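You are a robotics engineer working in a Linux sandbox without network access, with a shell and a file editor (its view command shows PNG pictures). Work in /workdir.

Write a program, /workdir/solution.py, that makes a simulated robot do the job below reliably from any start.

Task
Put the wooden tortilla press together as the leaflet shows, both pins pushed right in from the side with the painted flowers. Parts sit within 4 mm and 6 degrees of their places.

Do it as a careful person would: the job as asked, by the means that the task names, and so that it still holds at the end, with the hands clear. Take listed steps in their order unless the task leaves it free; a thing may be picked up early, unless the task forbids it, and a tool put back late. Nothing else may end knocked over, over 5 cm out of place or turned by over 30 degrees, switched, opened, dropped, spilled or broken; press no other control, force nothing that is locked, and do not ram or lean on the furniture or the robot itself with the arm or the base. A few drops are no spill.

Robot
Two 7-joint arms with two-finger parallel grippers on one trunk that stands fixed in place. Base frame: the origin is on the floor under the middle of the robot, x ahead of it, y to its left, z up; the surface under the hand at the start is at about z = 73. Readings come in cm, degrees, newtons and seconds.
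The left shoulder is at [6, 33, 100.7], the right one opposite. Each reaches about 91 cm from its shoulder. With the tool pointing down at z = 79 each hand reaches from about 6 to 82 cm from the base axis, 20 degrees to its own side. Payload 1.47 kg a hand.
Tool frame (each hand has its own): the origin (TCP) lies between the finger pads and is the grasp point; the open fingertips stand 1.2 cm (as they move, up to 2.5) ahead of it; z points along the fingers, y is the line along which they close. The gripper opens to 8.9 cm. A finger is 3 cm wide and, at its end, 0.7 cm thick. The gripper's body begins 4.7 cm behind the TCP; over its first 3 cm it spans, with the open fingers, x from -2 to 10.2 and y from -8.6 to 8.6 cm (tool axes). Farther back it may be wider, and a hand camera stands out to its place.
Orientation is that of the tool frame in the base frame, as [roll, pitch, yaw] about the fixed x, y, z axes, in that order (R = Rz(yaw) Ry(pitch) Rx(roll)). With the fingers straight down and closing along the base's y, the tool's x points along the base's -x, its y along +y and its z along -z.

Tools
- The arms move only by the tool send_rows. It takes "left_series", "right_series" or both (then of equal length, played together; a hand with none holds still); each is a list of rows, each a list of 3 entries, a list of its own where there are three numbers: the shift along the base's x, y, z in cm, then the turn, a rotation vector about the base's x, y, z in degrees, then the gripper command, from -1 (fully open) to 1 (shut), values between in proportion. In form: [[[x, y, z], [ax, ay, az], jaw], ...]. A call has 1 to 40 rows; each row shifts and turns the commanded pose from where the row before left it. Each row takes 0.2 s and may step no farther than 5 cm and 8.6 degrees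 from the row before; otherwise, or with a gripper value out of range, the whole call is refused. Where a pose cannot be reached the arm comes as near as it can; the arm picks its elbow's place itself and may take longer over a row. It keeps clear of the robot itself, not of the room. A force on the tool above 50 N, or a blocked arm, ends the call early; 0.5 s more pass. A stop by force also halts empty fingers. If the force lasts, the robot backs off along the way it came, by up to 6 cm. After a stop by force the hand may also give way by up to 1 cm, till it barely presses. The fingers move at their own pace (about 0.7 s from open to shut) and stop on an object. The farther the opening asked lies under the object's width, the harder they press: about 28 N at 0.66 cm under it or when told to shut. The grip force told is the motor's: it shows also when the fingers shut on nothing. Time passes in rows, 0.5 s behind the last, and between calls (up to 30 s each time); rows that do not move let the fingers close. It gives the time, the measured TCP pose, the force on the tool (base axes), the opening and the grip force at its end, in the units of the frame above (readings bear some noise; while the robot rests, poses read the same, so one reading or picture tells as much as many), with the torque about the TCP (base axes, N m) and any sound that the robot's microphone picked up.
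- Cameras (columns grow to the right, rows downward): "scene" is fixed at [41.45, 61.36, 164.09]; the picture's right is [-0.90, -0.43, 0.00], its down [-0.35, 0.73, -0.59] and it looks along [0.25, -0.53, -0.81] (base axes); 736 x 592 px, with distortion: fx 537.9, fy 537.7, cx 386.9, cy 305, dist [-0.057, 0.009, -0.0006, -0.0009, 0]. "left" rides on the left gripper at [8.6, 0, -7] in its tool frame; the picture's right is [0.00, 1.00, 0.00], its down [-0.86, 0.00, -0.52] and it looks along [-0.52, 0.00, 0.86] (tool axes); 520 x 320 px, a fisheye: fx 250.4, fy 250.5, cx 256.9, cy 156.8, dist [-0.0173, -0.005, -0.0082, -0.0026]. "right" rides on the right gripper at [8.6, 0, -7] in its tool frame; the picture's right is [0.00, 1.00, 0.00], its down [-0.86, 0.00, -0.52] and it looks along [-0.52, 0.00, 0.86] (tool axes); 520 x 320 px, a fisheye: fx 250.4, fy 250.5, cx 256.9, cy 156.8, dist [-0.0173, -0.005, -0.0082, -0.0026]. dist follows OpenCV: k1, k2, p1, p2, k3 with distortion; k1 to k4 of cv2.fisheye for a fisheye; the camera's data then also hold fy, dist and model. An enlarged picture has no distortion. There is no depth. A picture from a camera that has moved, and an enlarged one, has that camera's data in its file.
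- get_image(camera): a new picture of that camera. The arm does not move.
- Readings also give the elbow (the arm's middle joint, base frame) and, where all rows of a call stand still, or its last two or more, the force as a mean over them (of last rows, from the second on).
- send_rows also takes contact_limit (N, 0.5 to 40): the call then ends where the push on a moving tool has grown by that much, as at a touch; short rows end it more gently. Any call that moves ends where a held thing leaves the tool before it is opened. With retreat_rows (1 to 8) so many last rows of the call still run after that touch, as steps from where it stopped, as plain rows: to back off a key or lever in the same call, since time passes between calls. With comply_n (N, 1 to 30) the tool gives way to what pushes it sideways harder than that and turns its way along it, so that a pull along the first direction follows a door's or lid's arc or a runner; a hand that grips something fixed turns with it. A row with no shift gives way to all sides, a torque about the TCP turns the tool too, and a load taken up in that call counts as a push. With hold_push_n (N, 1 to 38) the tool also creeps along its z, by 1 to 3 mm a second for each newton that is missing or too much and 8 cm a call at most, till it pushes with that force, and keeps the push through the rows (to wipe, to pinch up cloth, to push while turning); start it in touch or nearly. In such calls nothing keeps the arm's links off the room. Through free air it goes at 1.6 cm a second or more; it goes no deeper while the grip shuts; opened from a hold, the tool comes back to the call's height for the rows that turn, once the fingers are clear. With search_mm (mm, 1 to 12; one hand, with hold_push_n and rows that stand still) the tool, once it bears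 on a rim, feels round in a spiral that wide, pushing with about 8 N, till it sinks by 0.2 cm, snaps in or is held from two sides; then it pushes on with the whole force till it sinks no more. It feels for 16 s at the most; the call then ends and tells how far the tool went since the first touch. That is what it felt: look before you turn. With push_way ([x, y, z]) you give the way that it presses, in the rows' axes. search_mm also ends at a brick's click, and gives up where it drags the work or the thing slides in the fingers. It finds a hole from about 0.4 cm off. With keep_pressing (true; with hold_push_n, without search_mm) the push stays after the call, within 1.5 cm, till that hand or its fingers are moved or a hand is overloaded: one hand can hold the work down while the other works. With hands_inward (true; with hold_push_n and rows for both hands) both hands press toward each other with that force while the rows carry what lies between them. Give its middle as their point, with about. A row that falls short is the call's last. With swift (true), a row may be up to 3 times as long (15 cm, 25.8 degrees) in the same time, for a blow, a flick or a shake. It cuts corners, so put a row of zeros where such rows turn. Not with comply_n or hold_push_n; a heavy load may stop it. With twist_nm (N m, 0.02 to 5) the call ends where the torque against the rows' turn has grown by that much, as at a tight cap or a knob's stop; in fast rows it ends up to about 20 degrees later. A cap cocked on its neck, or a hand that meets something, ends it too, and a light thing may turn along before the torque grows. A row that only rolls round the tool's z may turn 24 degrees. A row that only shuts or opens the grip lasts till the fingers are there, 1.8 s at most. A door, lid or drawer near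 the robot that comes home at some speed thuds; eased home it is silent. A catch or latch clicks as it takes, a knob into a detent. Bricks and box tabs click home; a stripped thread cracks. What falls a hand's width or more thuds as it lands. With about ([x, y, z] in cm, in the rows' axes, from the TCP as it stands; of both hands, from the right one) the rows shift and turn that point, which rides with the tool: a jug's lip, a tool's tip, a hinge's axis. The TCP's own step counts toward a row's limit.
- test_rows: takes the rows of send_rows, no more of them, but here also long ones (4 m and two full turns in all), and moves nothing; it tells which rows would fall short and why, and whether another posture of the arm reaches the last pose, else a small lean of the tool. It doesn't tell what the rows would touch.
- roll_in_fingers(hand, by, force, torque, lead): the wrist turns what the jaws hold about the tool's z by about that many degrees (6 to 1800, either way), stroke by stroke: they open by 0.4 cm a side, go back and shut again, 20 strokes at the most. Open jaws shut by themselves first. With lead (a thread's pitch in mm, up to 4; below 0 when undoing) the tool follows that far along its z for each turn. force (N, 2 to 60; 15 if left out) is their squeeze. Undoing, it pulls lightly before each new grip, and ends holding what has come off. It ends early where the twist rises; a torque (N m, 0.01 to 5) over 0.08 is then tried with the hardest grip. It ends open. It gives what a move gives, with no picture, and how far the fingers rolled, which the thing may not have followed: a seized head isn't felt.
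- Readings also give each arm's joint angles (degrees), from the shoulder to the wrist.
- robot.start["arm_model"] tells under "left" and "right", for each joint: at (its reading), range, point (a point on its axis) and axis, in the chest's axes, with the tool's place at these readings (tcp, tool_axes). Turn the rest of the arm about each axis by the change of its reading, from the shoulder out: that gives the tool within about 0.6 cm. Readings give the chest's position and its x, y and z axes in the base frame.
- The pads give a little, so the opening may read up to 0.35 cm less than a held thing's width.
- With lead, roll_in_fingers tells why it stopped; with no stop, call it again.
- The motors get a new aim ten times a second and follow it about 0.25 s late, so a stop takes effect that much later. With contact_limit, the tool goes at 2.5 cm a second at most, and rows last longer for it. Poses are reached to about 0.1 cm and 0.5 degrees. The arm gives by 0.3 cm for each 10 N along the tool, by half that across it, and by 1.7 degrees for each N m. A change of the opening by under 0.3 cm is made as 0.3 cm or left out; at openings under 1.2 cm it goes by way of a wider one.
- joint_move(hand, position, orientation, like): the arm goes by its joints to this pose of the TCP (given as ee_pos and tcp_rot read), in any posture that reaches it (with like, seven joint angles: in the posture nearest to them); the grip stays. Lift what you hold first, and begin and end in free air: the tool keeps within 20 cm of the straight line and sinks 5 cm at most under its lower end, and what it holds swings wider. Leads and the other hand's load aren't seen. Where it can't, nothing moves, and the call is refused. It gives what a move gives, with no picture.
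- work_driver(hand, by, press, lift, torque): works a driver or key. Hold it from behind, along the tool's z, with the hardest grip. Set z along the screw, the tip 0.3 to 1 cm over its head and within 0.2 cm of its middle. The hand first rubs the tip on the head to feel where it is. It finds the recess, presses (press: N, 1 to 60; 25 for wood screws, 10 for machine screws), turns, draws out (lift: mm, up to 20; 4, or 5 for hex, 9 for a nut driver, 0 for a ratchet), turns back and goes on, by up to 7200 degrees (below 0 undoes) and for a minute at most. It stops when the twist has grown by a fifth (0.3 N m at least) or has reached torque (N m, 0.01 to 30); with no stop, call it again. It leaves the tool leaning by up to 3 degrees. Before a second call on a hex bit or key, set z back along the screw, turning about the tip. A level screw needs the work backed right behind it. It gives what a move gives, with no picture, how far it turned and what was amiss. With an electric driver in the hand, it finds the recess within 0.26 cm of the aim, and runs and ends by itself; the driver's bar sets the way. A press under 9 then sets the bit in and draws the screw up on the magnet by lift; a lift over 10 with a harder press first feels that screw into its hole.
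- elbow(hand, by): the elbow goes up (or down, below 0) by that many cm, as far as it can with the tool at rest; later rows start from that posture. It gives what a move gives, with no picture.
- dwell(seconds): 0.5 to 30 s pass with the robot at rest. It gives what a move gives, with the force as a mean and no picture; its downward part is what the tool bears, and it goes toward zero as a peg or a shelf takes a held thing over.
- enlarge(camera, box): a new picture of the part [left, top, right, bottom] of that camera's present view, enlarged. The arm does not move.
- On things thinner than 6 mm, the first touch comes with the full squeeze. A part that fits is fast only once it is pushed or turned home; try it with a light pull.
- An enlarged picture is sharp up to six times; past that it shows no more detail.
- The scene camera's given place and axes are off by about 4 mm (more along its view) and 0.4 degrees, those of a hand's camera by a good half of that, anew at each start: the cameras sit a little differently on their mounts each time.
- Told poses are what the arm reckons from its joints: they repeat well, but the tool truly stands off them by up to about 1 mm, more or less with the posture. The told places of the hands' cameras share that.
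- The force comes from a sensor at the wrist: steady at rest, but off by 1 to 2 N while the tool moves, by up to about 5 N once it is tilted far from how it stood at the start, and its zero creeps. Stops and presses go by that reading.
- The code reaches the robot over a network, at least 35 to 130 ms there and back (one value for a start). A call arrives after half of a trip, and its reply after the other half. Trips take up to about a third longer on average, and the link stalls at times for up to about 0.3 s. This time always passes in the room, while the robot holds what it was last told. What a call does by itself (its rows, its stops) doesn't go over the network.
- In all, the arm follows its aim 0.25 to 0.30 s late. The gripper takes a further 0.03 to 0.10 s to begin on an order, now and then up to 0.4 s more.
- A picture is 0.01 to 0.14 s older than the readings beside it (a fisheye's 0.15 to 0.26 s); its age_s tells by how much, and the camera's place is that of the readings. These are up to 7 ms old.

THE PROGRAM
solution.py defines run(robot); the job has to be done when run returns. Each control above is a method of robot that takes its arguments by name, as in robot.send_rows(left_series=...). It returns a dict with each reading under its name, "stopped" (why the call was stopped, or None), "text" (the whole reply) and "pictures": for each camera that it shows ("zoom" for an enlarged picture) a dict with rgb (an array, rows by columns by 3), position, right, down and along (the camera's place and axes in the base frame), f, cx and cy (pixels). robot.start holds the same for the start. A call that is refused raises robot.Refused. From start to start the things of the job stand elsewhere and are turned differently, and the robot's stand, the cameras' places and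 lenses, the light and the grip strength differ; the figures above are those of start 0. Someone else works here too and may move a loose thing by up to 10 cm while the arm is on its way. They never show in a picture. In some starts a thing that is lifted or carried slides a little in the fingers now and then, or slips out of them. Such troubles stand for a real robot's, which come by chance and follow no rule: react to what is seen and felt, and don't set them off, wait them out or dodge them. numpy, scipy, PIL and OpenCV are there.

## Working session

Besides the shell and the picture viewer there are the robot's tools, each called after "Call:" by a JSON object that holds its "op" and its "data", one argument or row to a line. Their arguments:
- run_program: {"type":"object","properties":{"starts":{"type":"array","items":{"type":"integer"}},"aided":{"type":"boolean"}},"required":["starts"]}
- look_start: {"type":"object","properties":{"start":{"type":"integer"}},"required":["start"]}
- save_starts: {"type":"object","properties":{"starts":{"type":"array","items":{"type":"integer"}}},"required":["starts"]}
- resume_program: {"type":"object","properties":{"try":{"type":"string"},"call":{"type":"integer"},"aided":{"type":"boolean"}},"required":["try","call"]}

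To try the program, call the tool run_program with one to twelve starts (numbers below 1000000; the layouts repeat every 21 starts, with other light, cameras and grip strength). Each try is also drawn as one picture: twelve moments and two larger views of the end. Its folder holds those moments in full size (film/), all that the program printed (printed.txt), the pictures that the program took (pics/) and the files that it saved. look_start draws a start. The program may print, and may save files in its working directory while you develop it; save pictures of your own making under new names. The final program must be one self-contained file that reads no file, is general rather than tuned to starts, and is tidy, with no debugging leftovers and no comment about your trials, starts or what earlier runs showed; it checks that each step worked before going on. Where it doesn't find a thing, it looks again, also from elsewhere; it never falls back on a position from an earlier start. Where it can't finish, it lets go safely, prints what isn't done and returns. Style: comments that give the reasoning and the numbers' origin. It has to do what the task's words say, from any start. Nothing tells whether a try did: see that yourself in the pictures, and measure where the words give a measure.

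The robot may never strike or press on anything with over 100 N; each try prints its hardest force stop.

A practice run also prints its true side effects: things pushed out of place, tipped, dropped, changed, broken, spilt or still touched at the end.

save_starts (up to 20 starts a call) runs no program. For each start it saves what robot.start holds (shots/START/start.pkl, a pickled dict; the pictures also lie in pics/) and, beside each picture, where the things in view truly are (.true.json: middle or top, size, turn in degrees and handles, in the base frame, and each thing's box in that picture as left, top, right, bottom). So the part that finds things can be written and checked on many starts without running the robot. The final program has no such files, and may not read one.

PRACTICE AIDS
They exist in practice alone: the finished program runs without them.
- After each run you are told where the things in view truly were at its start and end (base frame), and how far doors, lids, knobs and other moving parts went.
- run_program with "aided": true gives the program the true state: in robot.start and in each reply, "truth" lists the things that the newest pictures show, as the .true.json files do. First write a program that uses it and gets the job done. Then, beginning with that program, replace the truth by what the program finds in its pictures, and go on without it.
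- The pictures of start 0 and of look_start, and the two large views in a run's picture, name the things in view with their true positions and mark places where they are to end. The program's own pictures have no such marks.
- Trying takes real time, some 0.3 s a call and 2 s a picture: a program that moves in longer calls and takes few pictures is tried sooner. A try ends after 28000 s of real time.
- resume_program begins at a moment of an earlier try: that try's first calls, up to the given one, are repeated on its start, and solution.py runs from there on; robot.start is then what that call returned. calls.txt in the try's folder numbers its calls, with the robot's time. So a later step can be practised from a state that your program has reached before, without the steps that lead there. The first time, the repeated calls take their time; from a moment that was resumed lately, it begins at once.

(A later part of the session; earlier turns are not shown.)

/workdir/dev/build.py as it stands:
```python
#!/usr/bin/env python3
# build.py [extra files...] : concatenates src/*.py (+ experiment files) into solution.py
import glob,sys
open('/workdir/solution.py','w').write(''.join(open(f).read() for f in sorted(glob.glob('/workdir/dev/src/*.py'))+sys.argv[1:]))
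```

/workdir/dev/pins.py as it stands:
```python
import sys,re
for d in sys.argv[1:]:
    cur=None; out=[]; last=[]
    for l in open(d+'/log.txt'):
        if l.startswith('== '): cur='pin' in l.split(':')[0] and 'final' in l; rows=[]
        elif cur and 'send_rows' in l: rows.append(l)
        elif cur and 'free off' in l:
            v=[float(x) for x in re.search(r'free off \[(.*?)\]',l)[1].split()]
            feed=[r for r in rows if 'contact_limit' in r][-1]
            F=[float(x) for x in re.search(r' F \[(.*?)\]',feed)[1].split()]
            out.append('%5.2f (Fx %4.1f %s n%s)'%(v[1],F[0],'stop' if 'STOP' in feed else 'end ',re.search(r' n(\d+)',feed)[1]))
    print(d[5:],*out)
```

Call:
{"op": "run_program", "data": {
  "starts": [0,5,16,18],
  "aided": true
}}

```text
start 0: the program ran to its end; ended at 569 s after 395 calls; force stops 0; side effects: none; picture: runs/033_start0/film.png
truly, at the start (base frame, cm): short post middle [69.8, -13.0, 77.6], turned 150.0 degrees; short post middle [85.7, -19.9, 77.6], turned 28.0 degrees; tall post middle [76.3, -27.8, 79.0], turned 68.0 degrees; tall post middle [80.2, -15.2, 79.0], turned -90.0 degrees; wooden press plate middle [76.7, 40.4, 76.3], turned 166.0 degrees; wooden press lever middle [48.0, 11.3, 75.0], turned -53.0 degrees; press pin middle [59.1, -15.3, 75.6], turned -90.0 degrees; press pin middle [59.1, -22.3, 75.6], turned -90.0 degrees
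truly, at the end (base frame, cm): short post middle [73.2, 16.1, 78.5], turned 90.0 degrees; short post middle [68.2, 16.1, 78.5], turned 90.0 degrees; tall post middle [73.4, -6.5, 79.9], turned 90.0 degrees; tall post middle [68.3, -6.6, 79.9], turned -90.0 degrees; wooden press plate middle [70.9, 7.1, 79.7], turned -90.0 degrees; wooden press lever middle [70.9, 6.9, 83.4], turned -89.0 degrees; press pin middle [70.2, 16.1, 80.6], turned -90.0 degrees; press pin middle [70.3, -6.5, 83.4], turned -89.0 degrees; coconut bar middle [44.0, 74.1, 73.9], turned -175.0 degrees
The press is together.

start 5: the program ran to its end; ended at 520 s after 341 calls; force stops 0; side effects: none; picture: runs/033_start5/film.png
truly, at the start (base frame, cm): short post middle [67.7, -20.2, 77.6], turned -90.0 degrees; short post middle [70.1, -32.4, 77.6], turned -89.0 degrees; tall post middle [76.6, -32.6, 79.0], turned -130.0 degrees; tall post middle [77.8, -13.7, 79.0], turned -128.0 degrees; wooden press plate middle [65.9, 26.3, 76.3], turned 0.0 degrees; wooden press lever middle [42.8, 4.1, 75.0], turned 128.0 degrees; press pin middle [54.1, -20.3, 75.6], turned -90.0 degrees; press pin middle [54.1, -27.3, 75.6], turned -90.0 degrees; wooden press base middle [65.7, -0.2, 75.6], turned -90.0 degrees; press board middle [63.7, -0.2, 74.3], turned -90.0 degrees
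truly, at the end (base frame, cm): short post middle [68.4, 11.1, 78.5], turned 90.0 degrees; short post middle [63.3, 11.1, 78.5], turned 90.0 degrees; tall post middle [68.3, -11.5, 79.9], turned -90.0 degrees; tall post middle [63.2, -11.5, 79.9], turned 90.0 degrees; wooden press plate middle [66.0, 2.0, 79.7], turned -90.0 degrees; wooden press lever middle [65.9, 2.0, 83.4], turned -90.0 degrees; press pin middle [65.3, 11.0, 80.6], turned -90.0 degrees; press pin middle [65.2, -11.4, 83.4], turned -90.0 degrees; coconut bar middle [39.0, 69.1, 73.9], turned -175.0 degrees; milk fudge middle [53.0, 70.1, 73.9], turned 176.0 degrees
truly, parts that move: pink gift box right inner wall turns from 90 (shut) to 0 (open) degrees: 0 at the start, 0 to 0 on the way, 0 at the end; pink gift box right wall top turns from 90 (shut) to 0 (open) degrees: 0 at the start, 0 to 0 on the way, 0 at the end
The press is together.

start 16: the program ran to its end; ended at 498 s after 364 calls; force stops 0; side effects: none; picture: runs/033_start16/film.png
truly, at the start (base frame, cm): short post middle [72.7, -20.2, 77.6], turned -90.0 degrees; short post middle [85.5, -29.8, 77.6], turned 135.0 degrees; tall post middle [69.7, -30.3, 79.0], turned 83.0 degrees; tall post middle [68.6, -19.9, 79.0], turned -20.0 degrees; wooden press plate middle [71.4, 29.8, 76.3], turned -13.0 degrees; wooden press lever middle [43.8, -5.7, 74.9], turned -16.0 degrees; press pin middle [59.1, -20.3, 75.6], turned -90.0 degrees; press pin middle [59.1, -27.3, 75.6], turned -90.0 degrees; wooden press base middle [70.7, -0.2, 75.6], turned -90.0 degrees; press board middle [68.7, -0.2, 74.3], turned -90.0 degrees
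truly, at the end (base frame, cm): short post middle [68.2, 11.1, 78.5], turned -90.0 degrees; short post middle [73.3, 11.1, 78.5], turned 90.0 degrees; tall post middle [68.2, -11.5, 79.9], turned -90.0 degrees; tall post middle [73.3, -11.5, 79.9], turned 90.0 degrees; wooden press plate middle [70.9, 2.1, 79.7], turned -90.0 degrees; wooden press lever middle [70.8, 2.0, 83.4], turned -89.0 degrees; press pin middle [70.2, 11.0, 80.6], turned -90.0 degrees; press pin middle [70.2, -11.4, 83.3], turned -90.0 degrees; coconut bar middle [44.0, 69.1, 73.9], turned -175.0 degrees
truly, parts that move: pink gift box right inner wall turns from 90 (shut) to 0 (open) degrees: 0 at the start, 0 to 0 on the way, 0 at the end
The press is together.

start 18: the program ran to its end; ended at 505 s after 363 calls; force stops 0; side effects: none; picture: runs/033_start18/film.png
truly, at the start (base frame, cm): short post middle [77.5, -6.5, 77.6], turned 102.0 degrees; short post middle [69.6, -43.8, 77.6], turned -86.0 degrees; tall post middle [74.5, -40.3, 79.0], turned -36.0 degrees; tall post middle [75.2, -30.2, 79.0], turned -90.0 degrees; wooden press plate middle [61.7, 22.3, 76.3], turned 107.0 degrees; wooden press lever middle [43.2, -21.8, 74.6], turned -85.0 degrees; press pin middle [54.1, -30.3, 75.6], turned -90.0 degrees; press pin middle [54.1, -37.3, 75.6], turned -90.0 degrees; wooden press base middle [65.7, -10.2, 75.6], turned -90.0 degrees; press board middle [63.7, -10.2, 74.3], turned -90.0 degrees
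truly, at the end (base frame, cm): short post middle [63.2, 1.1, 78.5], turned 89.0 degrees; short post middle [68.3, 1.1, 78.5], turned -90.0 degrees; tall post middle [68.3, -21.5, 79.9], turned -90.0 degrees; tall post middle [63.2, -21.5, 79.9], turned -90.0 degrees; wooden press plate middle [65.8, -7.9, 79.7], turned -90.0 degrees; wooden press lever middle [65.9, -8.0, 83.4], turned -90.0 degrees; press pin middle [65.1, -21.4, 83.4], turned -90.0 degrees; press pin middle [65.2, 1.1, 80.6], turned -90.0 degrees; coconut bar middle [39.0, 59.1, 73.9], turned -175.0 degrees; milk fudge middle [53.0, 60.1, 73.9], turned 176.0 degrees; pink gift box right outer wall middle [42.0, 72.4, 73.1], turned to -0.0 degrees (shut 90.0, open 0.0)
truly, parts that move: pink gift box right lid wing turns from 90 (shut) to 0 (open) degrees: 0 at the start, 0 to 0 on the way, 0 at the end; pink gift box right inner wall turns from 90 (shut) to 0 (open) degrees: 0 at the start, 0 to 0 on the way, 0 at the end; pink gift box right back ear turns from 90 (shut) to 0 (open) degrees: 0 at the start, 0 to 0 on the way, 0 at the end; pink gift box right wall top turns from 90 (shut) to 0 (open) degrees: 0 at the start, 0 to 0 on the way, 0 at the end; pink gift box right outer wall turns from 90 (shut) to 0 (open) degrees: -0 at the start, -0 to -0 on the way, -0 at the end; pink gift box right front ear turns from 90 (shut) to 0 (open) degrees: -0 at the start, -0 to -0 on the way, -0 at the end
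The press is together.
```

```bash
cd /workdir; python3 dev/pins.py runs/033_*; for s in 0 5 16 18; do echo == $s; grep -B4 -A2 "contact_limit': 11" runs/033_start$s/log.txt | grep -v "^--" | cut -c1-175; done | head -60
```

```text
033_start0 -0.04 (Fx -0.6 stop n30) -0.01 (Fx -2.9 end  n7) -0.07 (Fx -1.4 end  n31) -0.04 (Fx -6.7 end  n7)
033_start16 -0.15 (Fx  0.0 stop n31) -0.07 (Fx -6.0 end  n7) -0.09 (Fx -0.8 end  n31) -0.05 (Fx -2.7 end  n7)
033_start18  0.02 (Fx -2.2 end  n31) -0.01 (Fx -6.4 end  n7) -0.05 (Fx -2.1 end  n30) -0.06 (Fx -6.6 end  n7)
033_start5 -0.00 (Fx -1.1 stop n30) -0.04 (Fx -6.2 end  n7) -0.11 (Fx -2.2 end  n30) -0.08 (Fx -4.3 end  n7)
== 0
   #237 t363 send_rows l n6 {} at [63.67 16.03 89.15] F [-0.1  0.3  0.1] M [-0.06 -0.01 -0.01] w 3.6 J [ -10   23   30  107  -25   41 -146]  
  meas d033 sup 0.84/34 base 0.64 free off [ 0.01 -0.04 -0.    0.52 -0.26  0.39] err [-0.18  0.04  0.24] [-0.05 -0.    0.02]0.4 [-0.02 -0.01  0.01]0.7 [-0.02  0.08  0.02]0.6
   #242 t366 send_rows l n4 {} at [62.28 16.09 89.32] F [0.3 0.4 0.1] M [-0.09  0.05 -0.02] w 0.0 J [ -10   21   31  110  -24   40 -146]  
   #243 t370 send_rows l n6 {'contact_limit': 6.0} at [62.4  16.04 82.26] F [0.  0.3 0.2] M [-0.07  0.01 -0.02] w 0.0 J [  -7   28   26  112  -31   31 -140]  
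   #244 t372 send_rows l n7 {'contact_limit': 11} at [63.33 16.12 82.35] F [-2.9  0.3  1.6] M [-0.07  0.05 -0.02] w 0.0 J [  -7   29   26  110  -31   32 -140]  
   #245 t374 send_rows l n6 {} at [62.47 16.12 89.35] F [0.3 0.4 0.3] M [-0.08  0.05 -0.03] w 0.0 J [ -11   21   31  111  -24   39 -146]  
  meas d034 sup 0.84/34 base 0.66 free off [-0.04 -0.01 -0.02  0.49 -0.01  1.1 ] err [-0.17  0.09  0.2 ] [-0.01 -0.02 -0.01]0.2 [-0.04 -0.06 -0.01]0.6 [0.03 0.07 0.02]0.6
   #377 t543 send_rows r n6 {} at [64.34 -6.49 91.58] F [ 0.4  0.4 -0.2] M [-0.05  0.07 -0.01] w 3.6 J [   5   36   28   80  -20   64 -143]  
  meas d056 sup 0.90/34 base 0.55 free off [ 0.07 -0.07 -0.04  0.48 -0.13 -0.07] err [ 0.19 -0.04  0.11] [0.04 0.09 0.05]0.9 [ 0.03 -0.06  0.02]0.8 [0.06 0.1  0.06]0.9
   #382 t546 send_rows r n4 {} at [63.22 -6.65 91.8 ] F [ 0.5  0.3 -0.3] M [-0.04  0.07 -0.01] w 0.0 J [   4   33   28   85  -20   62 -144]  
   #383 t549 send_rows r n6 {'contact_limit': 6.0} at [63.14 -6.6  84.69] F [ 0.6  0.3 -0.2] M [-0.05  0.08 -0.01] w 0.0 J [   4   38   27   90  -22   53 -142]  
   #384 t551 send_rows r n7 {'contact_limit': 11} at [63.97 -6.49 84.7 ] F [-6.7 -1.   2.1] M [-0.09  0.14 -0.04] w 0.0 J [   5   40   26   86  -23   56 -142]  
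   #385 t553 send_rows r n6 {} at [63.43 -6.7  91.84] F [ 0.2  0.4 -0.8] M [-0.06  0.03  0.  ] w 0.0 J [   4   33   28   84  -20   62 -144]  
  meas d057 sup 0.89/28 base 0.51 free off [ 0.08 -0.04 -0.06  0.1  -0.03 -0.51] err [ 0.12 -0.13 -0.  ] [-0.03  0.05  0.05]0.8 [ 0.03 -0.08  0.01]0.8 [0.03 0.09 0.07]0.9
== 5
   #180 t318 send_rows r n6 {} at [59.37  9.24 88.93] F [-0.2 -0.2 -0.1] M [ 0.04 -0.02 -0.02] w 3.6 J [  28   41   10   74    3   58 -145]  
  meas d023 sup 0.87/34 base 0.58 free off [ 0.09 -0.   -0.04  0.14 11.8   0.95] err [0.19 0.06 0.09] [-0.03  0.04  0.03]0.9 [ 0.03 -0.02  0.02]0.8 [0.05 0.05 0.02]0.7
   #185 t321 send_rows r n5 {} at [58.37 10.89 88.86] F [ 0.  -0.3  0. ] M [ 0.05  0.   -0.02] w 0.0 J [  30   42   11   73    3   58 -144]  
   #186 t325 send_rows r n6 {'contact_limit': 6.0} at [58.39 10.84 81.86] F [ 0.  -0.3  0.3] M [ 0.03  0.   -0.02] w 0.0 J [  29   46   11   78    2   49 -144]  
   #187 t327 send_rows r n7 {'contact_limit': 11} at [59.16 10.98 81.88] F [-6.2 -0.7  1.7] M [ 0.03  0.03 -0.03] w 0.0 J [  29   48   12   74    2   51 -145]  
   #188 t329 send_rows r n6 {} at [58.73 10.66 88.88] F [ 0.  -0.2 -0.2] M [ 0.04  0.02 -0.02] w 0.0 J [  30   42   11   74    3   58 -144]  
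  meas d024 sup 0.87/29 base 0.57 free off [ 0.08 -0.04 -0.04 -0.2  11.89  0.51] err [0.23 0.07 0.04] [-0.03  0.04  0.02]0.9 [ 0.05 -0.03  0.01]0.8 [0.04 0.07 0.03]0.7
   #323 t494 send_rows r n6 {} at [ 59.6  -11.42  91.71] F [ 0.  -0.3  0. ] M [ 0.05  0.   -0.02] w 3.6 J [  20   23    2   95   -1   62 -157]  
  meas d047 sup 0.87/34 base 0.52 free off [-0.02 -0.11 -0.04  0.1  -0.13 -0.64] err [ 0.17 -0.04  0.11] [0.   0.09 0.07]0.8 [ 0.02 -0.09  0.01]0.8 [-0.02  0.12  0.07]0.9
   #328 t496 send_rows r n4 {} at [ 58.26 -11.42  91.63] F [ 0.  -0.3  0.2] M [ 0.05  0.   -0.02] w 0.0 J [  21   21    2   98   -1   61 -157]  
   #329 t500 send_rows r n6 {'contact_limit': 6.0} at [ 58.14 -11.42  84.63] F [ 0.  -0.4  0.2] M [ 0.06  0.02 -0.02] w 0.0 J [  20   26    2  104   -1   51 -156]  
   #330 t502 send_rows r n7 {'contact_limit': 11} at [ 59.09 -11.39  84.7 ] F [-4.3 -0.6  1.6] M [ 0.03  0.03 -0.03] w 0.0 J [  20   27    3  101   -2   52 -157]  
   #331 t504 send_rows r n6 {} at [ 58.32 -11.4   91.57] F [-0.2 -0.1 -0.1] M [ 0.01 -0.02 -0.01] w 0.0 J [  22   21    1   98    0   61 -157]  
  meas d048 sup 0.81/23 base 0.56 free off [-0.06 -0.08 -0.05 -0.02 -0.31 -0.22] err [0.16 0.02 0.03] [-0.03  0.06  0.06]0.6 [ 0.02 -0.05  0.02]0.8 [-0.02  0.09  0.06]0.9
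== 16
   #186 t284 send_rows l n6 {} at [63.86 10.98 89.25] F [ 0.5 -0.4 -0.4] M [0.07 0.05 0.01] w 3.64 J [   1   26   24  102  -24   42 -142]  
  meas d025 sup 0.80/34 base 0.59 free off [ 0.04 -0.15  0.01  0.   -0.13 -0.42] err [0.1  0.04 0.17] [-0.02 -0.    0.02]0.3 [-0.03 -0.07  0.  ]0.6 [0.01 0.1  0.01]0.7
   #191 t287 send_rows l n4 {} at [62.52 11.11 89.22] F [ 0.2 -0.1  0.1] M [0.03 0.03 0.  ] w 0.0 J [   0   23   25  106  -23   41 -142]  
   #192 t290 send_rows l n6 {'contact_limit': 6.0} at [62.53 11.08 82.22] F [ 0.3  0.  -0.2] M [0.   0.05 0.  ] w 0.0 J [   3   30   21  108  -29   33 -137]  
   #193 t292 send_rows l n7 {'contact_limit': 11} at [63.4  11.04 82.27] F [-6.   0.7  1.8] M [0.1  0.15 0.05] w 0.0 J [   3   31   21  105  -29   34 -138]  
   #194 t294 send_rows l n6 {} at [62.79 11.18 89.32] F [ 0.  -0.1 -0.3] M [ 0.03 -0.01 -0.01] w 0.0 J [   0   24   25  105  -24   41 -142]  
  meas d026 sup 0.74/34 base 0.57 free off [ 0.04 -0.07  0.03  1.11 -0.35 -0.51] err [0.14 0.08 0.14] [-0.   -0.01 -0.01]0.1 [-0.03 -0.08 -0.01]0.6 [0.01 0.1  0.01]0.7
   #346 t477 send_rows r n6 {} at [ 64.25 -11.33  91.73] F [-0.3  0.1 -0.3] M [-0.02 -0.07  0.  ] w 3.6 J [ 30  33 -13  80   7  68  16]  
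  meas d052 sup 0.83/27 base 0.64 free off [-0.07 -0.09 -0.04  0.66  0.01 -0.48] err [-0.2   0.07  0.21] [-0.    0.02  0.04]0.9 [-0.01 -0.07  0.03]0.8 [-0.04  0.08  0.02]0.9
   #351 t479 send_rows r n4 {} at [ 63.01 -11.34  91.71] F [-0.2  0.2 -0.4] M [-0.02 -0.04 -0.01] w 0.0 J [ 30  30 -13  84   7  66  17]  
   #352 t483 send_rows r n6 {'contact_limit': 6.0} at [ 62.95 -11.36  84.66] F [-0.2  0.1 -0.2] M [-0.01 -0.05  0.  ] w 0.0 J [ 30  34 -12  90   8  56  16]  
   #353 t485 send_rows r n7 {'contact_limit': 11} at [ 63.99 -11.34  84.74] F [-2.7  0.   0.5] M [-0.01 -0.01  0.01] w 0.0 J [ 30  36 -12  87   8  58  16]  
   #354 t487 send_rows r n7 {} at [ 63.03 -11.42  91.75] F [-0.2 -0.2 -0.5] M [ 0.03 -0.04  0.  ] w 0.0 J [ 30  30 -12  85   7  65  17]  
  meas d053 sup 0.80/28 base 0.66 free off [-0.08 -0.05 -0.04  0.85  0.05 -0.63] err [-0.22 -0.03  0.22] [-0.01  0.07  0.04]0.8 [-0.01 -0.1   0.03]0.9 [-0.05  0.12  0.02]0.9
== 18
   #195 t319 send_rows r n6 {} at [59.43  1.13 89.14] F [ 0.2 -0.1  0. ] M [ 0.02  0.04 -0.01] w 3.61 J [  15   38   25   79  -18   66 -138]  
  meas d026 sup 0.83/34 base 0.59 free off [ 0.    0.02 -0.05  0.01  0.17  0.24] err [0.05 0.08 0.13] [-0.01  0.01  0.03]0.8 [-0.   -0.02  0.02]0.8 [0.03 0.01 0.01]0.8
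   #200 t322 send_rows r n4 {} at [58.19  1.18 88.97] F [ 0.2  0.2 -0.1] M [-0.02  0.03  0.  ] w 0.0 J [  14   37   26   82  -17   65 -137]  
   #201 t326 send_rows r n6 {'contact_limit': 6.0} at [58.23  1.18 81.95] F [0.1 0.  0.2] M [0.   0.02 0.  ] w 0.0 J [  14   42   25   86  -19   56 -136]  
   #202 t328 send_rows r n7 {'contact_limit': 11} at [58.97  1.29 82.03] F [-6.4 -0.9  2.6] M [-0.03  0.07 -0.03] w 0.0 J [  15   43   25   83  -19   58 -136]  
   #203 t329 send_rows r n6 {} at [58.53  1.05 88.98] F [-0.1  0.3 -0.1] M [-0.04 -0.01 -0.01] w 0.0 J [  14   37   26   82  -17   65 -137]  
  meas d027 sup 0.82/27 base 0.61 free off [ 0.01 -0.01 -0.06 -0.37  0.12  0.67] err [0.05 0.12 0.12] [-0.01  0.02  0.02]0.8 [-0.01 -0.05  0.01]0.9 [ 0.03  0.1  -0.  ]0.7
   #345 t482 send_rows r n6 {} at [ 59.43 -21.46  91.81] F [0.  0.3 0. ] M [-0.05  0.01  0.  ] w 3.61 J [ 15  17  -4 103   1  60  11]  
  meas d052 sup 0.73/28 base 0.60 free off [-0.07 -0.05 -0.04 -0.07 -0.1   0.08] err [-0.    0.06  0.19] [0.01 0.15 0.06]1.0 [-0.01 -0.08  0.03]0.9 [-0.06  0.16  0.03]0.9
   #350 t486 send_rows r n4 {} at [ 58.25 -21.3   91.9 ] F [0.1 0.3 0. ] M [-0.05  0.02  0.  ] w 0.0 J [ 16  15  -3 106   1  59  12]  
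   #351 t489 send_rows r n6 {'contact_limit': 6.0} at [ 58.23 -21.42  84.82] F [-0.1  0.3  0.3] M [-0.03 -0.01  0.  ] w 0.0 J [ 15  20  -3 111   1  49  12]  
   #352 t491 send_rows r n7 {'contact_limit': 11} at [ 59.07 -21.38  84.85] F [-6.6  0.2  2. ] M [-0.07  0.04  0.  ] w 0.0 J [ 15  22  -3 108   1  50  12]  
   #353 t493 send_rows r n6 {} at [ 58.52 -21.43  91.86] F [-0.3  0.3  0. ] M [-0.04 -0.03 -0.01] w 0.0 J [ 15  16  -3 106   1  59  12]  
  meas d053 sup 0.71/28 base 0.60 free off [-0.06 -0.06 -0.03  0.33 -0.16 -0.22] err [ 0.07 -0.01  0.19] [0.01 0.06 0.07]0.7 [-0.01 -0.1   0.03]0.9 [-0.06  0.18  0.03]0.9
```

```bash
cd /workdir; python3 dev/build.py; cp solution.py dev/clean_v9.py; diff dev/clean_v8.py solution.py; grep -n "open(\|pickle\|imwrite\|truth\|log(\b\|DEV" solution.py; python3 -m pyflakes solution.py 2>/dev/null
```

```text
1715a1716
> FLUSH = 0.1               # cm; the close-ups can't tell a smaller gap under a pin's head from none
2029c2030,2032
<             if (step.off(inv(bench.press) @ part.T) < 0.6 * ALLOWED).all():
---
>             # A pin is to be right in, so it gets one push even for less than the task allows.
>             proud = step.kind is PIN_KIND and pushes_left == 2 and (inv(part.T) @ goal)[1, 3] > FLUSH
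>             if not proud and (step.off(inv(bench.press) @ part.T) < 0.6 * ALLOWED).all():
368:    log = np.log(np.maximum(rgb, 0) + 5)
1066:        steps = [soft(cv2.morphologyEx(np.log(view.image.mean(2) + 10), cv2.MORPH_GRADIENT, near) - 0.25, 0.3)
```

Call:
{"op": "run_program", "data": {
  "starts": [4200,4201,4202,4203,4204,4205,4206,4207,4208,4209,4210]
}}

```text
start 4200: the program ran to its end; ended at 568 s after 379 calls; force stops 0; side effects: none; picture: runs/034_start4200/film.png
truly, at the start (base frame, cm): short post middle [69.8, -13.0, 77.6], turned 150.0 degrees; short post middle [85.7, -19.9, 77.6], turned 28.0 degrees; tall post middle [76.3, -27.8, 79.0], turned 68.0 degrees; tall post middle [80.2, -15.2, 79.0], turned -90.0 degrees; wooden press plate middle [76.7, 40.4, 76.3], turned 166.0 degrees; wooden press lever middle [48.0, 11.3, 75.0], turned -53.0 degrees; press pin middle [59.1, -15.3, 75.6], turned -90.0 degrees; press pin middle [59.1, -22.3, 75.6], turned -90.0 degrees
truly, at the end (base frame, cm): short post middle [73.2, 16.1, 78.5], turned 90.0 degrees; short post middle [68.2, 16.1, 78.5], turned 90.0 degrees; tall post middle [73.3, -6.5, 79.9], turned 90.0 degrees; tall post middle [68.2, -6.5, 79.9], turned -90.0 degrees; wooden press plate middle [70.7, 7.1, 79.7], turned -90.0 degrees; wooden press lever middle [70.8, 6.9, 83.4], turned -89.0 degrees; press pin middle [70.2, 16.1, 80.6], turned -90.0 degrees; press pin middle [70.2, -6.5, 83.4], turned -90.0 degrees; coconut bar middle [44.0, 74.1, 73.9], turned -175.0 degrees
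The press is together.

start 4201: the program ran to its end; ended at 577 s after 376 calls; force stops 0; side effects: none; picture: runs/034_start4201/film.png
truly, at the start (base frame, cm): short post middle [72.7, -15.2, 77.6], turned -90.0 degrees; short post middle [84.9, -27.3, 77.6], turned 64.0 degrees; tall post middle [76.6, -30.4, 79.0], turned -60.0 degrees; tall post middle [82.8, -6.4, 79.0], turned -89.0 degrees; wooden press plate middle [71.2, 32.6, 76.3], turned 161.0 degrees; wooden press lever middle [50.5, 14.6, 75.2], turned 72.0 degrees; press pin middle [59.1, -15.3, 75.6], turned -90.0 degrees; press pin middle [59.1, -22.3, 75.6], turned -90.0 degrees; wooden press base middle [70.7, 4.8, 75.6], turned -90.0 degrees; press board middle [68.7, 4.8, 74.3], turned -90.0 degrees
truly, at the end (base frame, cm): short post middle [73.4, 16.1, 78.5], turned 90.0 degrees; short post middle [68.4, 16.1, 78.5], turned 90.0 degrees; tall post middle [73.3, -6.5, 79.9], turned 90.0 degrees; tall post middle [68.2, -6.4, 79.9], turned -90.0 degrees; wooden press plate middle [71.0, 7.1, 79.7], turned -90.0 degrees; wooden press lever middle [71.0, 7.0, 83.4], turned -90.0 degrees; press pin middle [70.3, 16.1, 80.6], turned -90.0 degrees; press pin middle [70.2, -6.4, 83.3], turned -90.0 degrees; coconut bar middle [44.0, 74.1, 73.9], turned -175.0 degrees
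The press is together.

start 4202: the program ran to its end; ended at 511 s after 338 calls; force stops 0; side effects: none; picture: runs/034_start4202/film.png
truly, at the start (base frame, cm): short post middle [71.3, -8.6, 77.6], turned 6.0 degrees; short post middle [66.5, -25.9, 77.6], turned -13.0 degrees; tall post middle [71.0, -22.1, 79.0], turned 12.0 degrees; tall post middle [79.0, -4.6, 79.0], turned -69.0 degrees; wooden press plate middle [67.0, 40.4, 76.3], turned 67.0 degrees; wooden press lever middle [38.5, 15.6, 74.3], turned -81.0 degrees; press pin middle [54.1, -10.3, 75.6], turned -90.0 degrees; press pin middle [54.1, -17.3, 75.6], turned -90.0 degrees; wooden press base middle [65.7, 9.8, 75.6], turned -90.0 degrees; press board middle [63.7, 9.8, 74.3], turned -90.0 degrees
truly, at the end (base frame, cm): short post middle [68.2, 21.0, 78.5], turned -90.0 degrees; short post middle [63.2, 21.0, 78.5], turned -90.0 degrees; tall post middle [68.3, -1.5, 79.9], turned 90.0 degrees; tall post middle [63.2, -1.5, 79.9], turned -90.0 degrees; wooden press plate middle [65.7, 12.0, 79.7], turned -90.0 degrees; wooden press lever middle [65.8, 11.9, 83.4], turned -89.0 degrees; press pin middle [65.2, 21.0, 80.6], turned -90.0 degrees; press pin middle [65.2, -1.5, 83.3], turned -90.0 degrees; coconut bar middle [39.0, 79.1, 73.9], turned -175.0 degrees
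The press is together.

start 4203: the program ran to its end; ended at 606 s after 389 calls; force stops 0; side effects: none; picture: runs/034_start4203/film.png
truly, at the start (base frame, cm): short post middle [65.2, -18.0, 77.6], turned -172.0 degrees; short post middle [72.2, -35.3, 77.6], turned -37.0 degrees; tall post middle [65.7, -33.7, 79.0], turned -112.0 degrees; tall post middle [71.1, -19.7, 79.0], turned -14.0 degrees; wooden press plate middle [65.9, 26.3, 76.3], turned 0.0 degrees; wooden press lever middle [41.4, -1.9, 74.3], turned 99.0 degrees; press pin middle [54.1, -20.3, 75.6], turned -90.0 degrees; press pin middle [54.1, -27.3, 75.6], turned -90.0 degrees; wooden press base middle [65.7, -0.2, 75.6], turned -90.0 degrees; press board middle [63.7, -0.2, 74.3], turned -90.0 degrees
truly, at the end (base frame, cm): short post middle [68.2, 11.1, 78.5], turned -91.0 degrees; short post middle [63.2, 11.1, 78.5], turned 90.0 degrees; tall post middle [63.2, -11.5, 79.9], turned 90.0 degrees; tall post middle [68.3, -11.5, 79.9], turned 90.0 degrees; wooden press plate middle [65.8, 2.0, 79.7], turned -90.0 degrees; wooden press lever middle [65.8, 2.0, 83.4], turned -89.0 degrees; press pin middle [65.2, 11.1, 80.6], turned -91.0 degrees; press pin middle [65.2, -11.4, 83.3], turned -90.0 degrees; coconut bar middle [39.0, 69.1, 73.9], turned -175.0 degrees; milk fudge middle [53.0, 70.1, 73.9], turned 176.0 degrees
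truly, parts that move: pink gift box right inner wall turns from 90 (shut) to 0 (open) degrees: 0 at the start, 0 to 0 on the way, 0 at the end; pink gift box right lid wing turns from 90 (shut) to 0 (open) degrees: 0 at the start, 0 to 0 on the way, 0 at the end; pink gift box right back ear turns from 90 (shut) to 0 (open) degrees: 0 at the start, 0 to 0 on the way, 0 at the end; pink gift box right wall top turns from 90 (shut) to 0 (open) degrees: 0 at the start, 0 to 0 on the way, 0 at the end
Trying again: the plate has slipped out.
The press is together.

start 4204: the program ran to its end; ended at 737 s after 504 calls; force stops 0; side effects: none; picture: runs/034_start4204/film.png
truly, at the start (base frame, cm): short post middle [67.7, -25.2, 77.6], turned -90.0 degrees; short post middle [63.0, -26.3, 77.6], turned 105.0 degrees; tall post middle [63.4, -35.0, 79.0], turned -14.0 degrees; tall post middle [71.8, -24.2, 79.0], turned -47.0 degrees; wooden press plate middle [64.0, 22.0, 76.3], turned 17.0 degrees; wooden press lever middle [46.9, -7.5, 75.2], turned -66.0 degrees; press pin middle [54.1, -25.3, 75.6], turned -90.0 degrees; press pin middle [54.1, -32.3, 75.6], turned -90.0 degrees; wooden press base middle [65.7, -5.2, 75.6], turned -90.0 degrees; press board middle [63.7, -5.2, 74.3], turned -90.0 degrees
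truly, at the end (base frame, cm): short post middle [68.2, 6.1, 78.5], turned 90.0 degrees; short post middle [63.2, 6.1, 78.5], turned -90.0 degrees; tall post middle [68.3, -16.6, 79.9], turned -90.0 degrees; tall post middle [63.2, -16.5, 79.9], turned 90.0 degrees; wooden press plate middle [65.7, -3.0, 79.7], turned -90.0 degrees; wooden press lever middle [65.9, -3.0, 83.4], turned -90.0 degrees; press pin middle [65.1, 6.1, 80.6], turned -90.0 degrees; press pin middle [65.2, -16.5, 83.4], turned -90.0 degrees; coconut bar middle [39.0, 64.1, 73.9], turned -175.0 degrees; milk fudge middle [53.0, 65.1, 73.9], turned 176.0 degrees; pink gift box right outer wall middle [42.0, 77.4, 73.1], turned to -0.0 degrees (shut 90.0, open 0.0)
truly, parts that move: pink gift box right inner wall turns from 90 (shut) to 0 (open) degrees: 0 at the start, 0 to 0 on the way, 0 at the end; pink gift box right wall top turns from 90 (shut) to 0 (open) degrees: 0 at the start, 0 to 0 on the way, 0 at the end; pink gift box right front ear turns from 90 (shut) to 0 (open) degrees: -0 at the start, -0 to -0 on the way, -0 at the end; pink gift box right outer wall turns from 90 (shut) to 0 (open) degrees: -0 at the start, -0 to -0 on the way, -0 at the end; pink gift box right lid wing turns from 90 (shut) to 0 (open) degrees: 0 at the start, 0 to 0 on the way, 0 at the end; pink gift box right back ear turns from 90 (shut) to 0 (open) degrees: 0 at the start, 0 to 0 on the way, 0 at the end
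Trying again: the right arm stopped on its way: stopped in row 4 (right hand): the held thing left the tool; the commanded pose is now the measured one.
Trying again: the right arm stopped on its way: stopped in row 28 (right hand): the held thing left the tool; the commanded pose is now the measured one.
The press is together.

start 4205: the program ran to its end; ended at 495 s after 344 calls; force stops 0; side effects: none; picture: runs/034_start4205/film.png
truly, at the start (base frame, cm): short post middle [67.7, -20.2, 77.6], turned -90.0 degrees; short post middle [70.1, -32.4, 77.6], turned -89.0 degrees; tall post middle [76.6, -32.6, 79.0], turned -130.0 degrees; tall post middle [77.8, -13.7, 79.0], turned -128.0 degrees; wooden press plate middle [65.9, 26.3, 76.3], turned 0.0 degrees; wooden press lever middle [42.8, 4.1, 75.0], turned 128.0 degrees; press pin middle [54.1, -20.3, 75.6], turned -90.0 degrees; press pin middle [54.1, -27.3, 75.6], turned -90.0 degrees; wooden press base middle [65.7, -0.2, 75.6], turned -90.0 degrees; press board middle [63.7, -0.2, 74.3], turned -90.0 degrees
truly, at the end (base frame, cm): short post middle [68.2, 11.1, 78.5], turned 90.0 degrees; short post middle [63.2, 11.1, 78.5], turned 90.0 degrees; tall post middle [68.2, -11.5, 79.9], turned -90.0 degrees; tall post middle [63.2, -11.5, 79.9], turned -90.0 degrees; wooden press plate middle [65.8, 2.1, 79.7], turned -90.0 degrees; wooden press lever middle [65.8, 2.0, 83.4], turned -90.0 degrees; press pin middle [65.2, 11.1, 80.6], turned -90.0 degrees; press pin middle [65.2, -11.4, 83.3], turned -90.0 degrees; coconut bar middle [39.0, 69.1, 73.9], turned -175.0 degrees; milk fudge middle [53.0, 70.1, 73.9], turned 176.0 degrees
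truly, parts that move: pink gift box right inner wall turns from 90 (shut) to 0 (open) degrees: 0 at the start, 0 to 0 on the way, 0 at the end; pink gift box right wall top turns from 90 (shut) to 0 (open) degrees: 0 at the start, 0 to 0 on the way, 0 at the end
The press is together.

start 4206: the program ran to its end; ended at 489 s after 346 calls; force stops 0; side effects: none; picture: runs/034_start4206/film.png
truly, at the start (base frame, cm): short post middle [63.7, -18.7, 77.6], turned -69.0 degrees; short post middle [63.0, -36.3, 77.6], turned 100.0 degrees; tall post middle [69.6, -35.4, 79.0], turned -102.0 degrees; tall post middle [78.3, -13.5, 79.0], turned -119.0 degrees; wooden press plate middle [63.6, 31.3, 76.3], turned 140.0 degrees; wooden press lever middle [49.7, -0.9, 75.2], turned -107.0 degrees; press pin middle [54.1, -20.3, 75.6], turned -90.0 degrees; press pin middle [54.1, -27.3, 75.6], turned -90.0 degrees; wooden press base middle [65.7, -0.2, 75.6], turned -90.0 degrees; press board middle [63.7, -0.2, 74.3], turned -90.0 degrees
truly, at the end (base frame, cm): short post middle [68.4, 11.1, 78.6], turned -90.0 degrees; short post middle [63.3, 11.1, 78.5], turned -91.0 degrees; tall post middle [68.3, -11.5, 79.9], turned 90.0 degrees; tall post middle [63.2, -11.4, 79.9], turned -90.0 degrees; wooden press plate middle [66.0, 2.1, 79.7], turned -90.0 degrees; wooden press lever middle [65.9, 2.1, 83.4], turned -90.0 degrees; press pin middle [65.3, 11.1, 80.6], turned -91.0 degrees; press pin middle [65.1, -11.4, 83.3], turned -91.0 degrees; coconut bar middle [39.0, 69.1, 73.9], turned -175.0 degrees; milk fudge middle [53.0, 70.1, 73.9], turned 176.0 degrees
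truly, parts that move: pink gift box right inner wall turns from 90 (shut) to 0 (open) degrees: 0 at the start, 0 to 0 on the way, 0 at the end; pink gift box right wall top turns from 90 (shut) to 0 (open) degrees: 0 at the start, 0 to 0 on the way, 0 at the end
The press is together.

start 4207: the program ran to its end; ended at 896 s after 594 calls; force stops 0; side effects: none; picture: runs/034_start4207/film.png
truly, at the start (base frame, cm): short post middle [67.7, -20.2, 77.6], turned -90.0 degrees; short post middle [62.7, -27.3, 77.6], turned -161.0 degrees; tall post middle [78.1, -28.9, 79.0], turned 0.0 degrees; tall post middle [78.3, -9.8, 79.0], turned -48.0 degrees; wooden press plate middle [64.3, 33.9, 76.3], turned -92.0 degrees; wooden press lever middle [31.5, -6.6, 74.3], turned -68.0 degrees; press pin middle [54.1, -20.3, 75.6], turned -90.0 degrees; press pin middle [54.1, -27.3, 75.6], turned -90.0 degrees; wooden press base middle [65.7, -0.2, 75.6], turned -90.0 degrees; press board middle [63.7, -0.2, 74.3], turned -90.0 degrees
truly, at the end (base frame, cm): short post middle [63.2, 11.1, 78.5], turned -90.0 degrees; short post middle [68.3, 11.1, 78.6], turned -90.0 degrees; tall post middle [68.3, -11.5, 79.9], turned 90.0 degrees; tall post middle [63.2, -11.5, 79.9], turned -90.0 degrees; wooden press plate middle [65.9, 2.1, 79.7], turned -90.0 degrees; wooden press lever middle [65.8, 1.9, 83.4], turned -90.0 degrees; press pin middle [65.2, 11.1, 80.6], turned -89.0 degrees; press pin middle [65.2, -11.5, 83.3], turned -90.0 degrees; coconut bar middle [39.0, 69.1, 73.9], turned -175.0 degrees; milk fudge middle [53.0, 70.1, 73.9], turned 176.0 degrees
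truly, parts that move: pink gift box right inner wall turns from 90 (shut) to 0 (open) degrees: 0 at the start, 0 to 0 on the way, 0 at the end; pink gift box right lid wing turns from 90 (shut) to 0 (open) degrees: 0 at the start, 0 to 0 on the way, 0 at the end; pink gift box right back ear turns from 90 (shut) to 0 (open) degrees: 0 at the start, 0 to 0 on the way, 0 at the end; pink gift box right wall top turns from 90 (shut) to 0 (open) degrees: 0 at the start, 0 to 0 on the way, 0 at the end
Trying again: the right arm stopped on its way: stopped in row 5 (right hand): the held thing left the tool; the commanded pose is now the measured one.
Trying again: the near short post doesn't go in.
The press is together.

start 4208: the program ran to its end; ended at 565 s after 380 calls; force stops 0; side effects: none; picture: runs/034_start4208/film.png
truly, at the start (base frame, cm): short post middle [64.5, -21.9, 77.6], turned -121.0 degrees; short post middle [87.6, -35.2, 73.9], turned 84.0 degrees; tall post middle [77.1, -32.1, 79.0], turned -12.0 degrees; tall post middle [77.8, -3.5, 79.0], turned -6.0 degrees; wooden press plate middle [68.0, 28.8, 76.3], turned -119.0 degrees; wooden press lever middle [47.9, 4.1, 75.2], turned 77.0 degrees; press pin middle [54.1, -20.3, 75.6], turned -90.0 degrees; press pin middle [54.1, -27.3, 75.6], turned -90.0 degrees; wooden press base middle [65.7, -0.2, 75.6], turned -90.0 degrees; press board middle [63.7, -0.2, 74.3], turned -90.0 degrees
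truly, at the end (base frame, cm): short post middle [68.2, 11.1, 78.5], turned -90.0 degrees; short post middle [63.2, 11.1, 78.5], turned -90.0 degrees; tall post middle [68.3, -11.5, 79.9], turned 90.0 degrees; tall post middle [63.2, -11.5, 79.9], turned 90.0 degrees; wooden press plate middle [65.8, 2.1, 79.7], turned -90.0 degrees; wooden press lever middle [65.8, 2.0, 83.4], turned -89.0 degrees; press pin middle [65.1, 11.1, 80.6], turned -90.0 degrees; press pin middle [65.1, -11.4, 83.4], turned -90.0 degrees; coconut bar middle [39.0, 69.1, 73.9], turned -175.0 degrees; milk fudge middle [53.0, 70.1, 73.9], turned 176.0 degrees; pink gift box right inner wall middle [42.0, 76.8, 73.1], turned to 0.0 degrees (shut 90.0, open 0.0); pink gift box right wall top middle [42.0, 79.6, 73.1], turned to 0.0 degrees (shut 90.0, open 0.0)
truly, parts that move: pink gift box right inner wall turns from 90 (shut) to 0 (open) degrees: 0 at the start, 0 to 0 on the way, 0 at the end; pink gift box right wall top turns from 90 (shut) to 0 (open) degrees: 0 at the start, 0 to 0 on the way, 0 at the end
The press is together.

start 4209: the program ran to its end; ended at 484 s after 320 calls; force stops 0; side effects: none; picture: runs/034_start4209/film.png
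truly, at the start (base frame, cm): short post middle [71.5, -25.0, 77.6], turned 88.0 degrees; short post middle [74.3, -38.8, 77.6], turned 149.0 degrees; tall post middle [80.4, -31.8, 79.0], turned 35.0 degrees; tall post middle [77.3, -21.7, 79.0], turned 79.0 degrees; wooden press plate middle [67.3, 26.5, 76.3], turned 41.0 degrees; wooden press lever middle [47.3, 10.1, 75.2], turned -78.0 degrees; press pin middle [54.1, -25.3, 75.6], turned -90.0 degrees; press pin middle [54.1, -32.3, 75.6], turned -90.0 degrees; wooden press base middle [65.7, -5.2, 75.6], turned -90.0 degrees; press board middle [63.7, -5.2, 74.3], turned -90.0 degrees
truly, at the end (base frame, cm): short post middle [63.2, 6.1, 78.5], turned 90.0 degrees; short post middle [68.2, 6.1, 78.5], turned -90.0 degrees; tall post middle [68.3, -16.5, 79.9], turned 90.0 degrees; tall post middle [63.2, -16.5, 79.9], turned 90.0 degrees; wooden press plate middle [65.8, -2.9, 79.7], turned -90.0 degrees; wooden press lever middle [65.8, -3.1, 83.4], turned -89.0 degrees; press pin middle [65.2, 6.1, 80.6], turned -90.0 degrees; press pin middle [65.1, -16.5, 83.4], turned -89.0 degrees; coconut bar middle [39.0, 64.1, 73.9], turned -175.0 degrees; milk fudge middle [53.0, 65.1, 73.9], turned 176.0 degrees
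truly, parts that move: pink gift box right inner wall turns from 90 (shut) to 0 (open) degrees: 0 at the start, 0 to 0 on the way, 0 at the end; pink gift box right wall top turns from 90 (shut) to 0 (open) degrees: 0 at the start, 0 to 0 on the way, 0 at the end; pink gift box right front ear turns from 90 (shut) to 0 (open) degrees: -0 at the start, -0 to -0 on the way, -0 at the end; pink gift box right outer wall turns from 90 (shut) to 0 (open) degrees: -0 at the start, -0 to -0 on the way, -0 at the end
The press is together.

start 4210: the program ran to its end; ended at 465 s after 325 calls; force stops 0; side effects: none; picture: runs/034_start4210/film.png
truly, at the start (base frame, cm): short post middle [64.4, -21.9, 77.6], turned 75.0 degrees; short post middle [71.3, -35.8, 77.6], turned 58.0 degrees; tall post middle [66.6, -33.8, 79.0], turned -152.0 degrees; tall post middle [71.5, -20.6, 79.0], turned -62.0 degrees; wooden press plate middle [71.8, 31.9, 76.3], turned 175.0 degrees; wooden press lever middle [34.1, -9.8, 74.3], turned 127.0 degrees; press pin middle [54.1, -20.3, 75.6], turned -90.0 degrees; press pin middle [54.1, -27.3, 75.6], turned -90.0 degrees; wooden press base middle [65.7, -0.2, 75.6], turned -90.0 degrees; press board middle [63.7, -0.2, 74.3], turned -90.0 degrees
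truly, at the end (base frame, cm): short post middle [68.2, 11.1, 78.5], turned 90.0 degrees; short post middle [63.2, 11.1, 78.5], turned 90.0 degrees; tall post middle [68.3, -11.5, 79.9], turned 90.0 degrees; tall post middle [63.2, -11.5, 79.9], turned 90.0 degrees; wooden press plate middle [65.8, 2.2, 79.7], turned -90.0 degrees; wooden press lever middle [65.8, 2.0, 83.4], turned -89.0 degrees; press pin middle [65.1, 11.1, 80.6], turned -90.0 degrees; press pin middle [65.2, -11.5, 83.3], turned -90.0 degrees; coconut bar middle [39.0, 69.1, 73.9], turned -175.0 degrees; milk fudge middle [53.0, 70.1, 73.9], turned 176.0 degrees
truly, parts that move: pink gift box right inner wall turns from 90 (shut) to 0 (open) degrees: 0 at the start, 0 to 0 on the way, 0 at the end; pink gift box right wall top turns from 90 (shut) to 0 (open) degrees: 0 at the start, 0 to 0 on the way, 0 at the end
The press is together.
```

```bash
cd /workdir; cmp solution.py dev/clean_v9.py && echo same
ls runs/034_start4207/film; ls runs/034_start4207/pics | wc -l; awk '{print $1,$2,$4}' runs/034_start4207/calls.txt | grep -v test_rows | sed -n 60,260p | awk '{printf "%s:%s:%s ", $1,$2,substr($3,1,3)} END{print ""}'
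```

```text
same
00_0s.png
01_44s.png
02_86s.png
03_161s.png
04_215s.png
05_282s.png
06_396s.png
07_525s.png
08_634s.png
09_726s.png
10_805s.png
11_896s.png
538
79:149.9:sen 80:152.3:sen 81:153.3:sen 82:155.1:sen 83:155.1:enl 84:155.2:get 85:155.2:enl 86:155.3:enl 88:160.9:sen 89:160.9:get 90:161.0:get 91:162.2:sen 92:165.4:sen 93:166.6:sen 94:167.9:sen 95:168.0:get 96:168.0:enl 98:169.7:sen 100:178.3:sen 101:179.9:sen 102:181.1:elb 103:182.5:sen 105:191.1:sen 106:194.1:sen 107:195.1:elb 108:195.1:get 110:197.6:sen 111:197.6:get 113:200.6:sen 114:200.7:get 116:203.9:sen 117:204.0:get 119:210.4:sen 120:211.7:elb 121:211.7:get 123:215.3:sen 124:215.4:get 126:218.2:sen 127:218.2:get 129:222.9:sen 130:224.2:elb 132:232.8:sen 133:235.8:sen 134:235.8:get 136:238.3:sen 137:238.3:get 139:241.4:sen 140:241.4:get 142:244.6:sen 143:244.7:get 145:251.1:sen 146:252.3:elb 147:252.3:get 149:255.9:sen 150:256.0:get 152:258.8:sen 153:258.9:get 155:263.5:sen 156:265.0:elb 157:265.1:get 159:279.6:sen 160:281.8:sen 161:281.9:get 162:281.9:get 163:283.1:sen 164:286.3:sen 165:287.4:sen 166:288.8:sen 167:288.9:get 168:288.9:enl 170:296.8:sen 171:296.9:enl 172:296.9:get 173:297.0:enl 174:297.0:enl 175:301.3:sen 176:301.3:enl 177:301.4:get 178:301.4:enl 179:301.5:enl 180:306.6:sen 181:306.7:enl 182:306.7:get 183:306.8:enl 184:306.8:enl 185:317.6:sen 186:319.2:sen 187:320.7:sen 188:320.8:enl 189:320.8:get 190:320.9:enl 191:320.9:enl 192:326.2:sen 193:326.2:enl 194:326.3:get 195:326.3:enl 196:326.4:enl 197:331.7:sen 198:331.7:enl 199:331.8:get 200:331.8:enl 201:331.9:enl 202:337.2:sen 203:337.3:enl 204:337.3:get 205:337.4:enl 206:337.4:enl 207:347.7:sen 208:349.2:sen 209:350.8:sen 210:350.8:enl 211:350.9:get 212:350.9:enl 213:351.0:enl 214:355.9:sen 215:355.9:enl 216:356.0:get 217:356.0:enl 218:356.1:enl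 219:361.2:sen 220:361.3:enl 221:361.3:get 222:361.4:enl 223:361.4:enl 224:371.9:sen 225:373.7:sen 226:375.2:sen 227:375.3:enl 228:375.3:get 229:375.4:enl 230:375.4:enl 231:380.4:sen 232:380.4:enl 233:380.5:get 234:380.5:enl 235:380.6:enl 236:385.7:sen 237:385.7:enl 238:385.8:get 239:385.9:enl 240:385.9:enl 241:396.3:sen 242:398.4:sen 243:400.1:sen 244:400.2:get 245:400.2:enl 247:410.2:sen 248:412.6:sen 249:413.6:sen 250:415.4:sen 252:424.0:sen 253:426.0:sen 254:427.0:elb 255:428.2:sen 257:436.8:sen 258:439.6:sen 259:439.6:get 261:442.1:sen 262:442.1:get 264:445.1:sen 265:445.2:get 267:448.4:sen 268:448.5:get 270:454.9:sen 271:456.5:elb 272:456.6:get 274:460.2:sen 275:460.2:get 277:463.0:sen 278:463.1:get 280:467.5:sen 281:469.1:elb 283:477.8:sen 284:480.6:sen 285:480.6:get 287:483.0:sen 288:483.1:get 290:486.1:sen 291:486.1:get 293:489.4:sen 294:489.4:get 296:495.9:sen 297:497.0:elb 298:497.1:get 300:500.7:sen 301:500.7:get 303:503.6:sen 304:503.6:get 306:508.1:sen 307:509.7:elb 308:509.8:get 310:524.5:sen 311:524.6:get 312:524.6:get 313:525.8:sen 314:529.0:sen 315:530.2:sen 316:531.5:sen 317:531.6:get 318:531.6:enl 320:535.4:sen 
```

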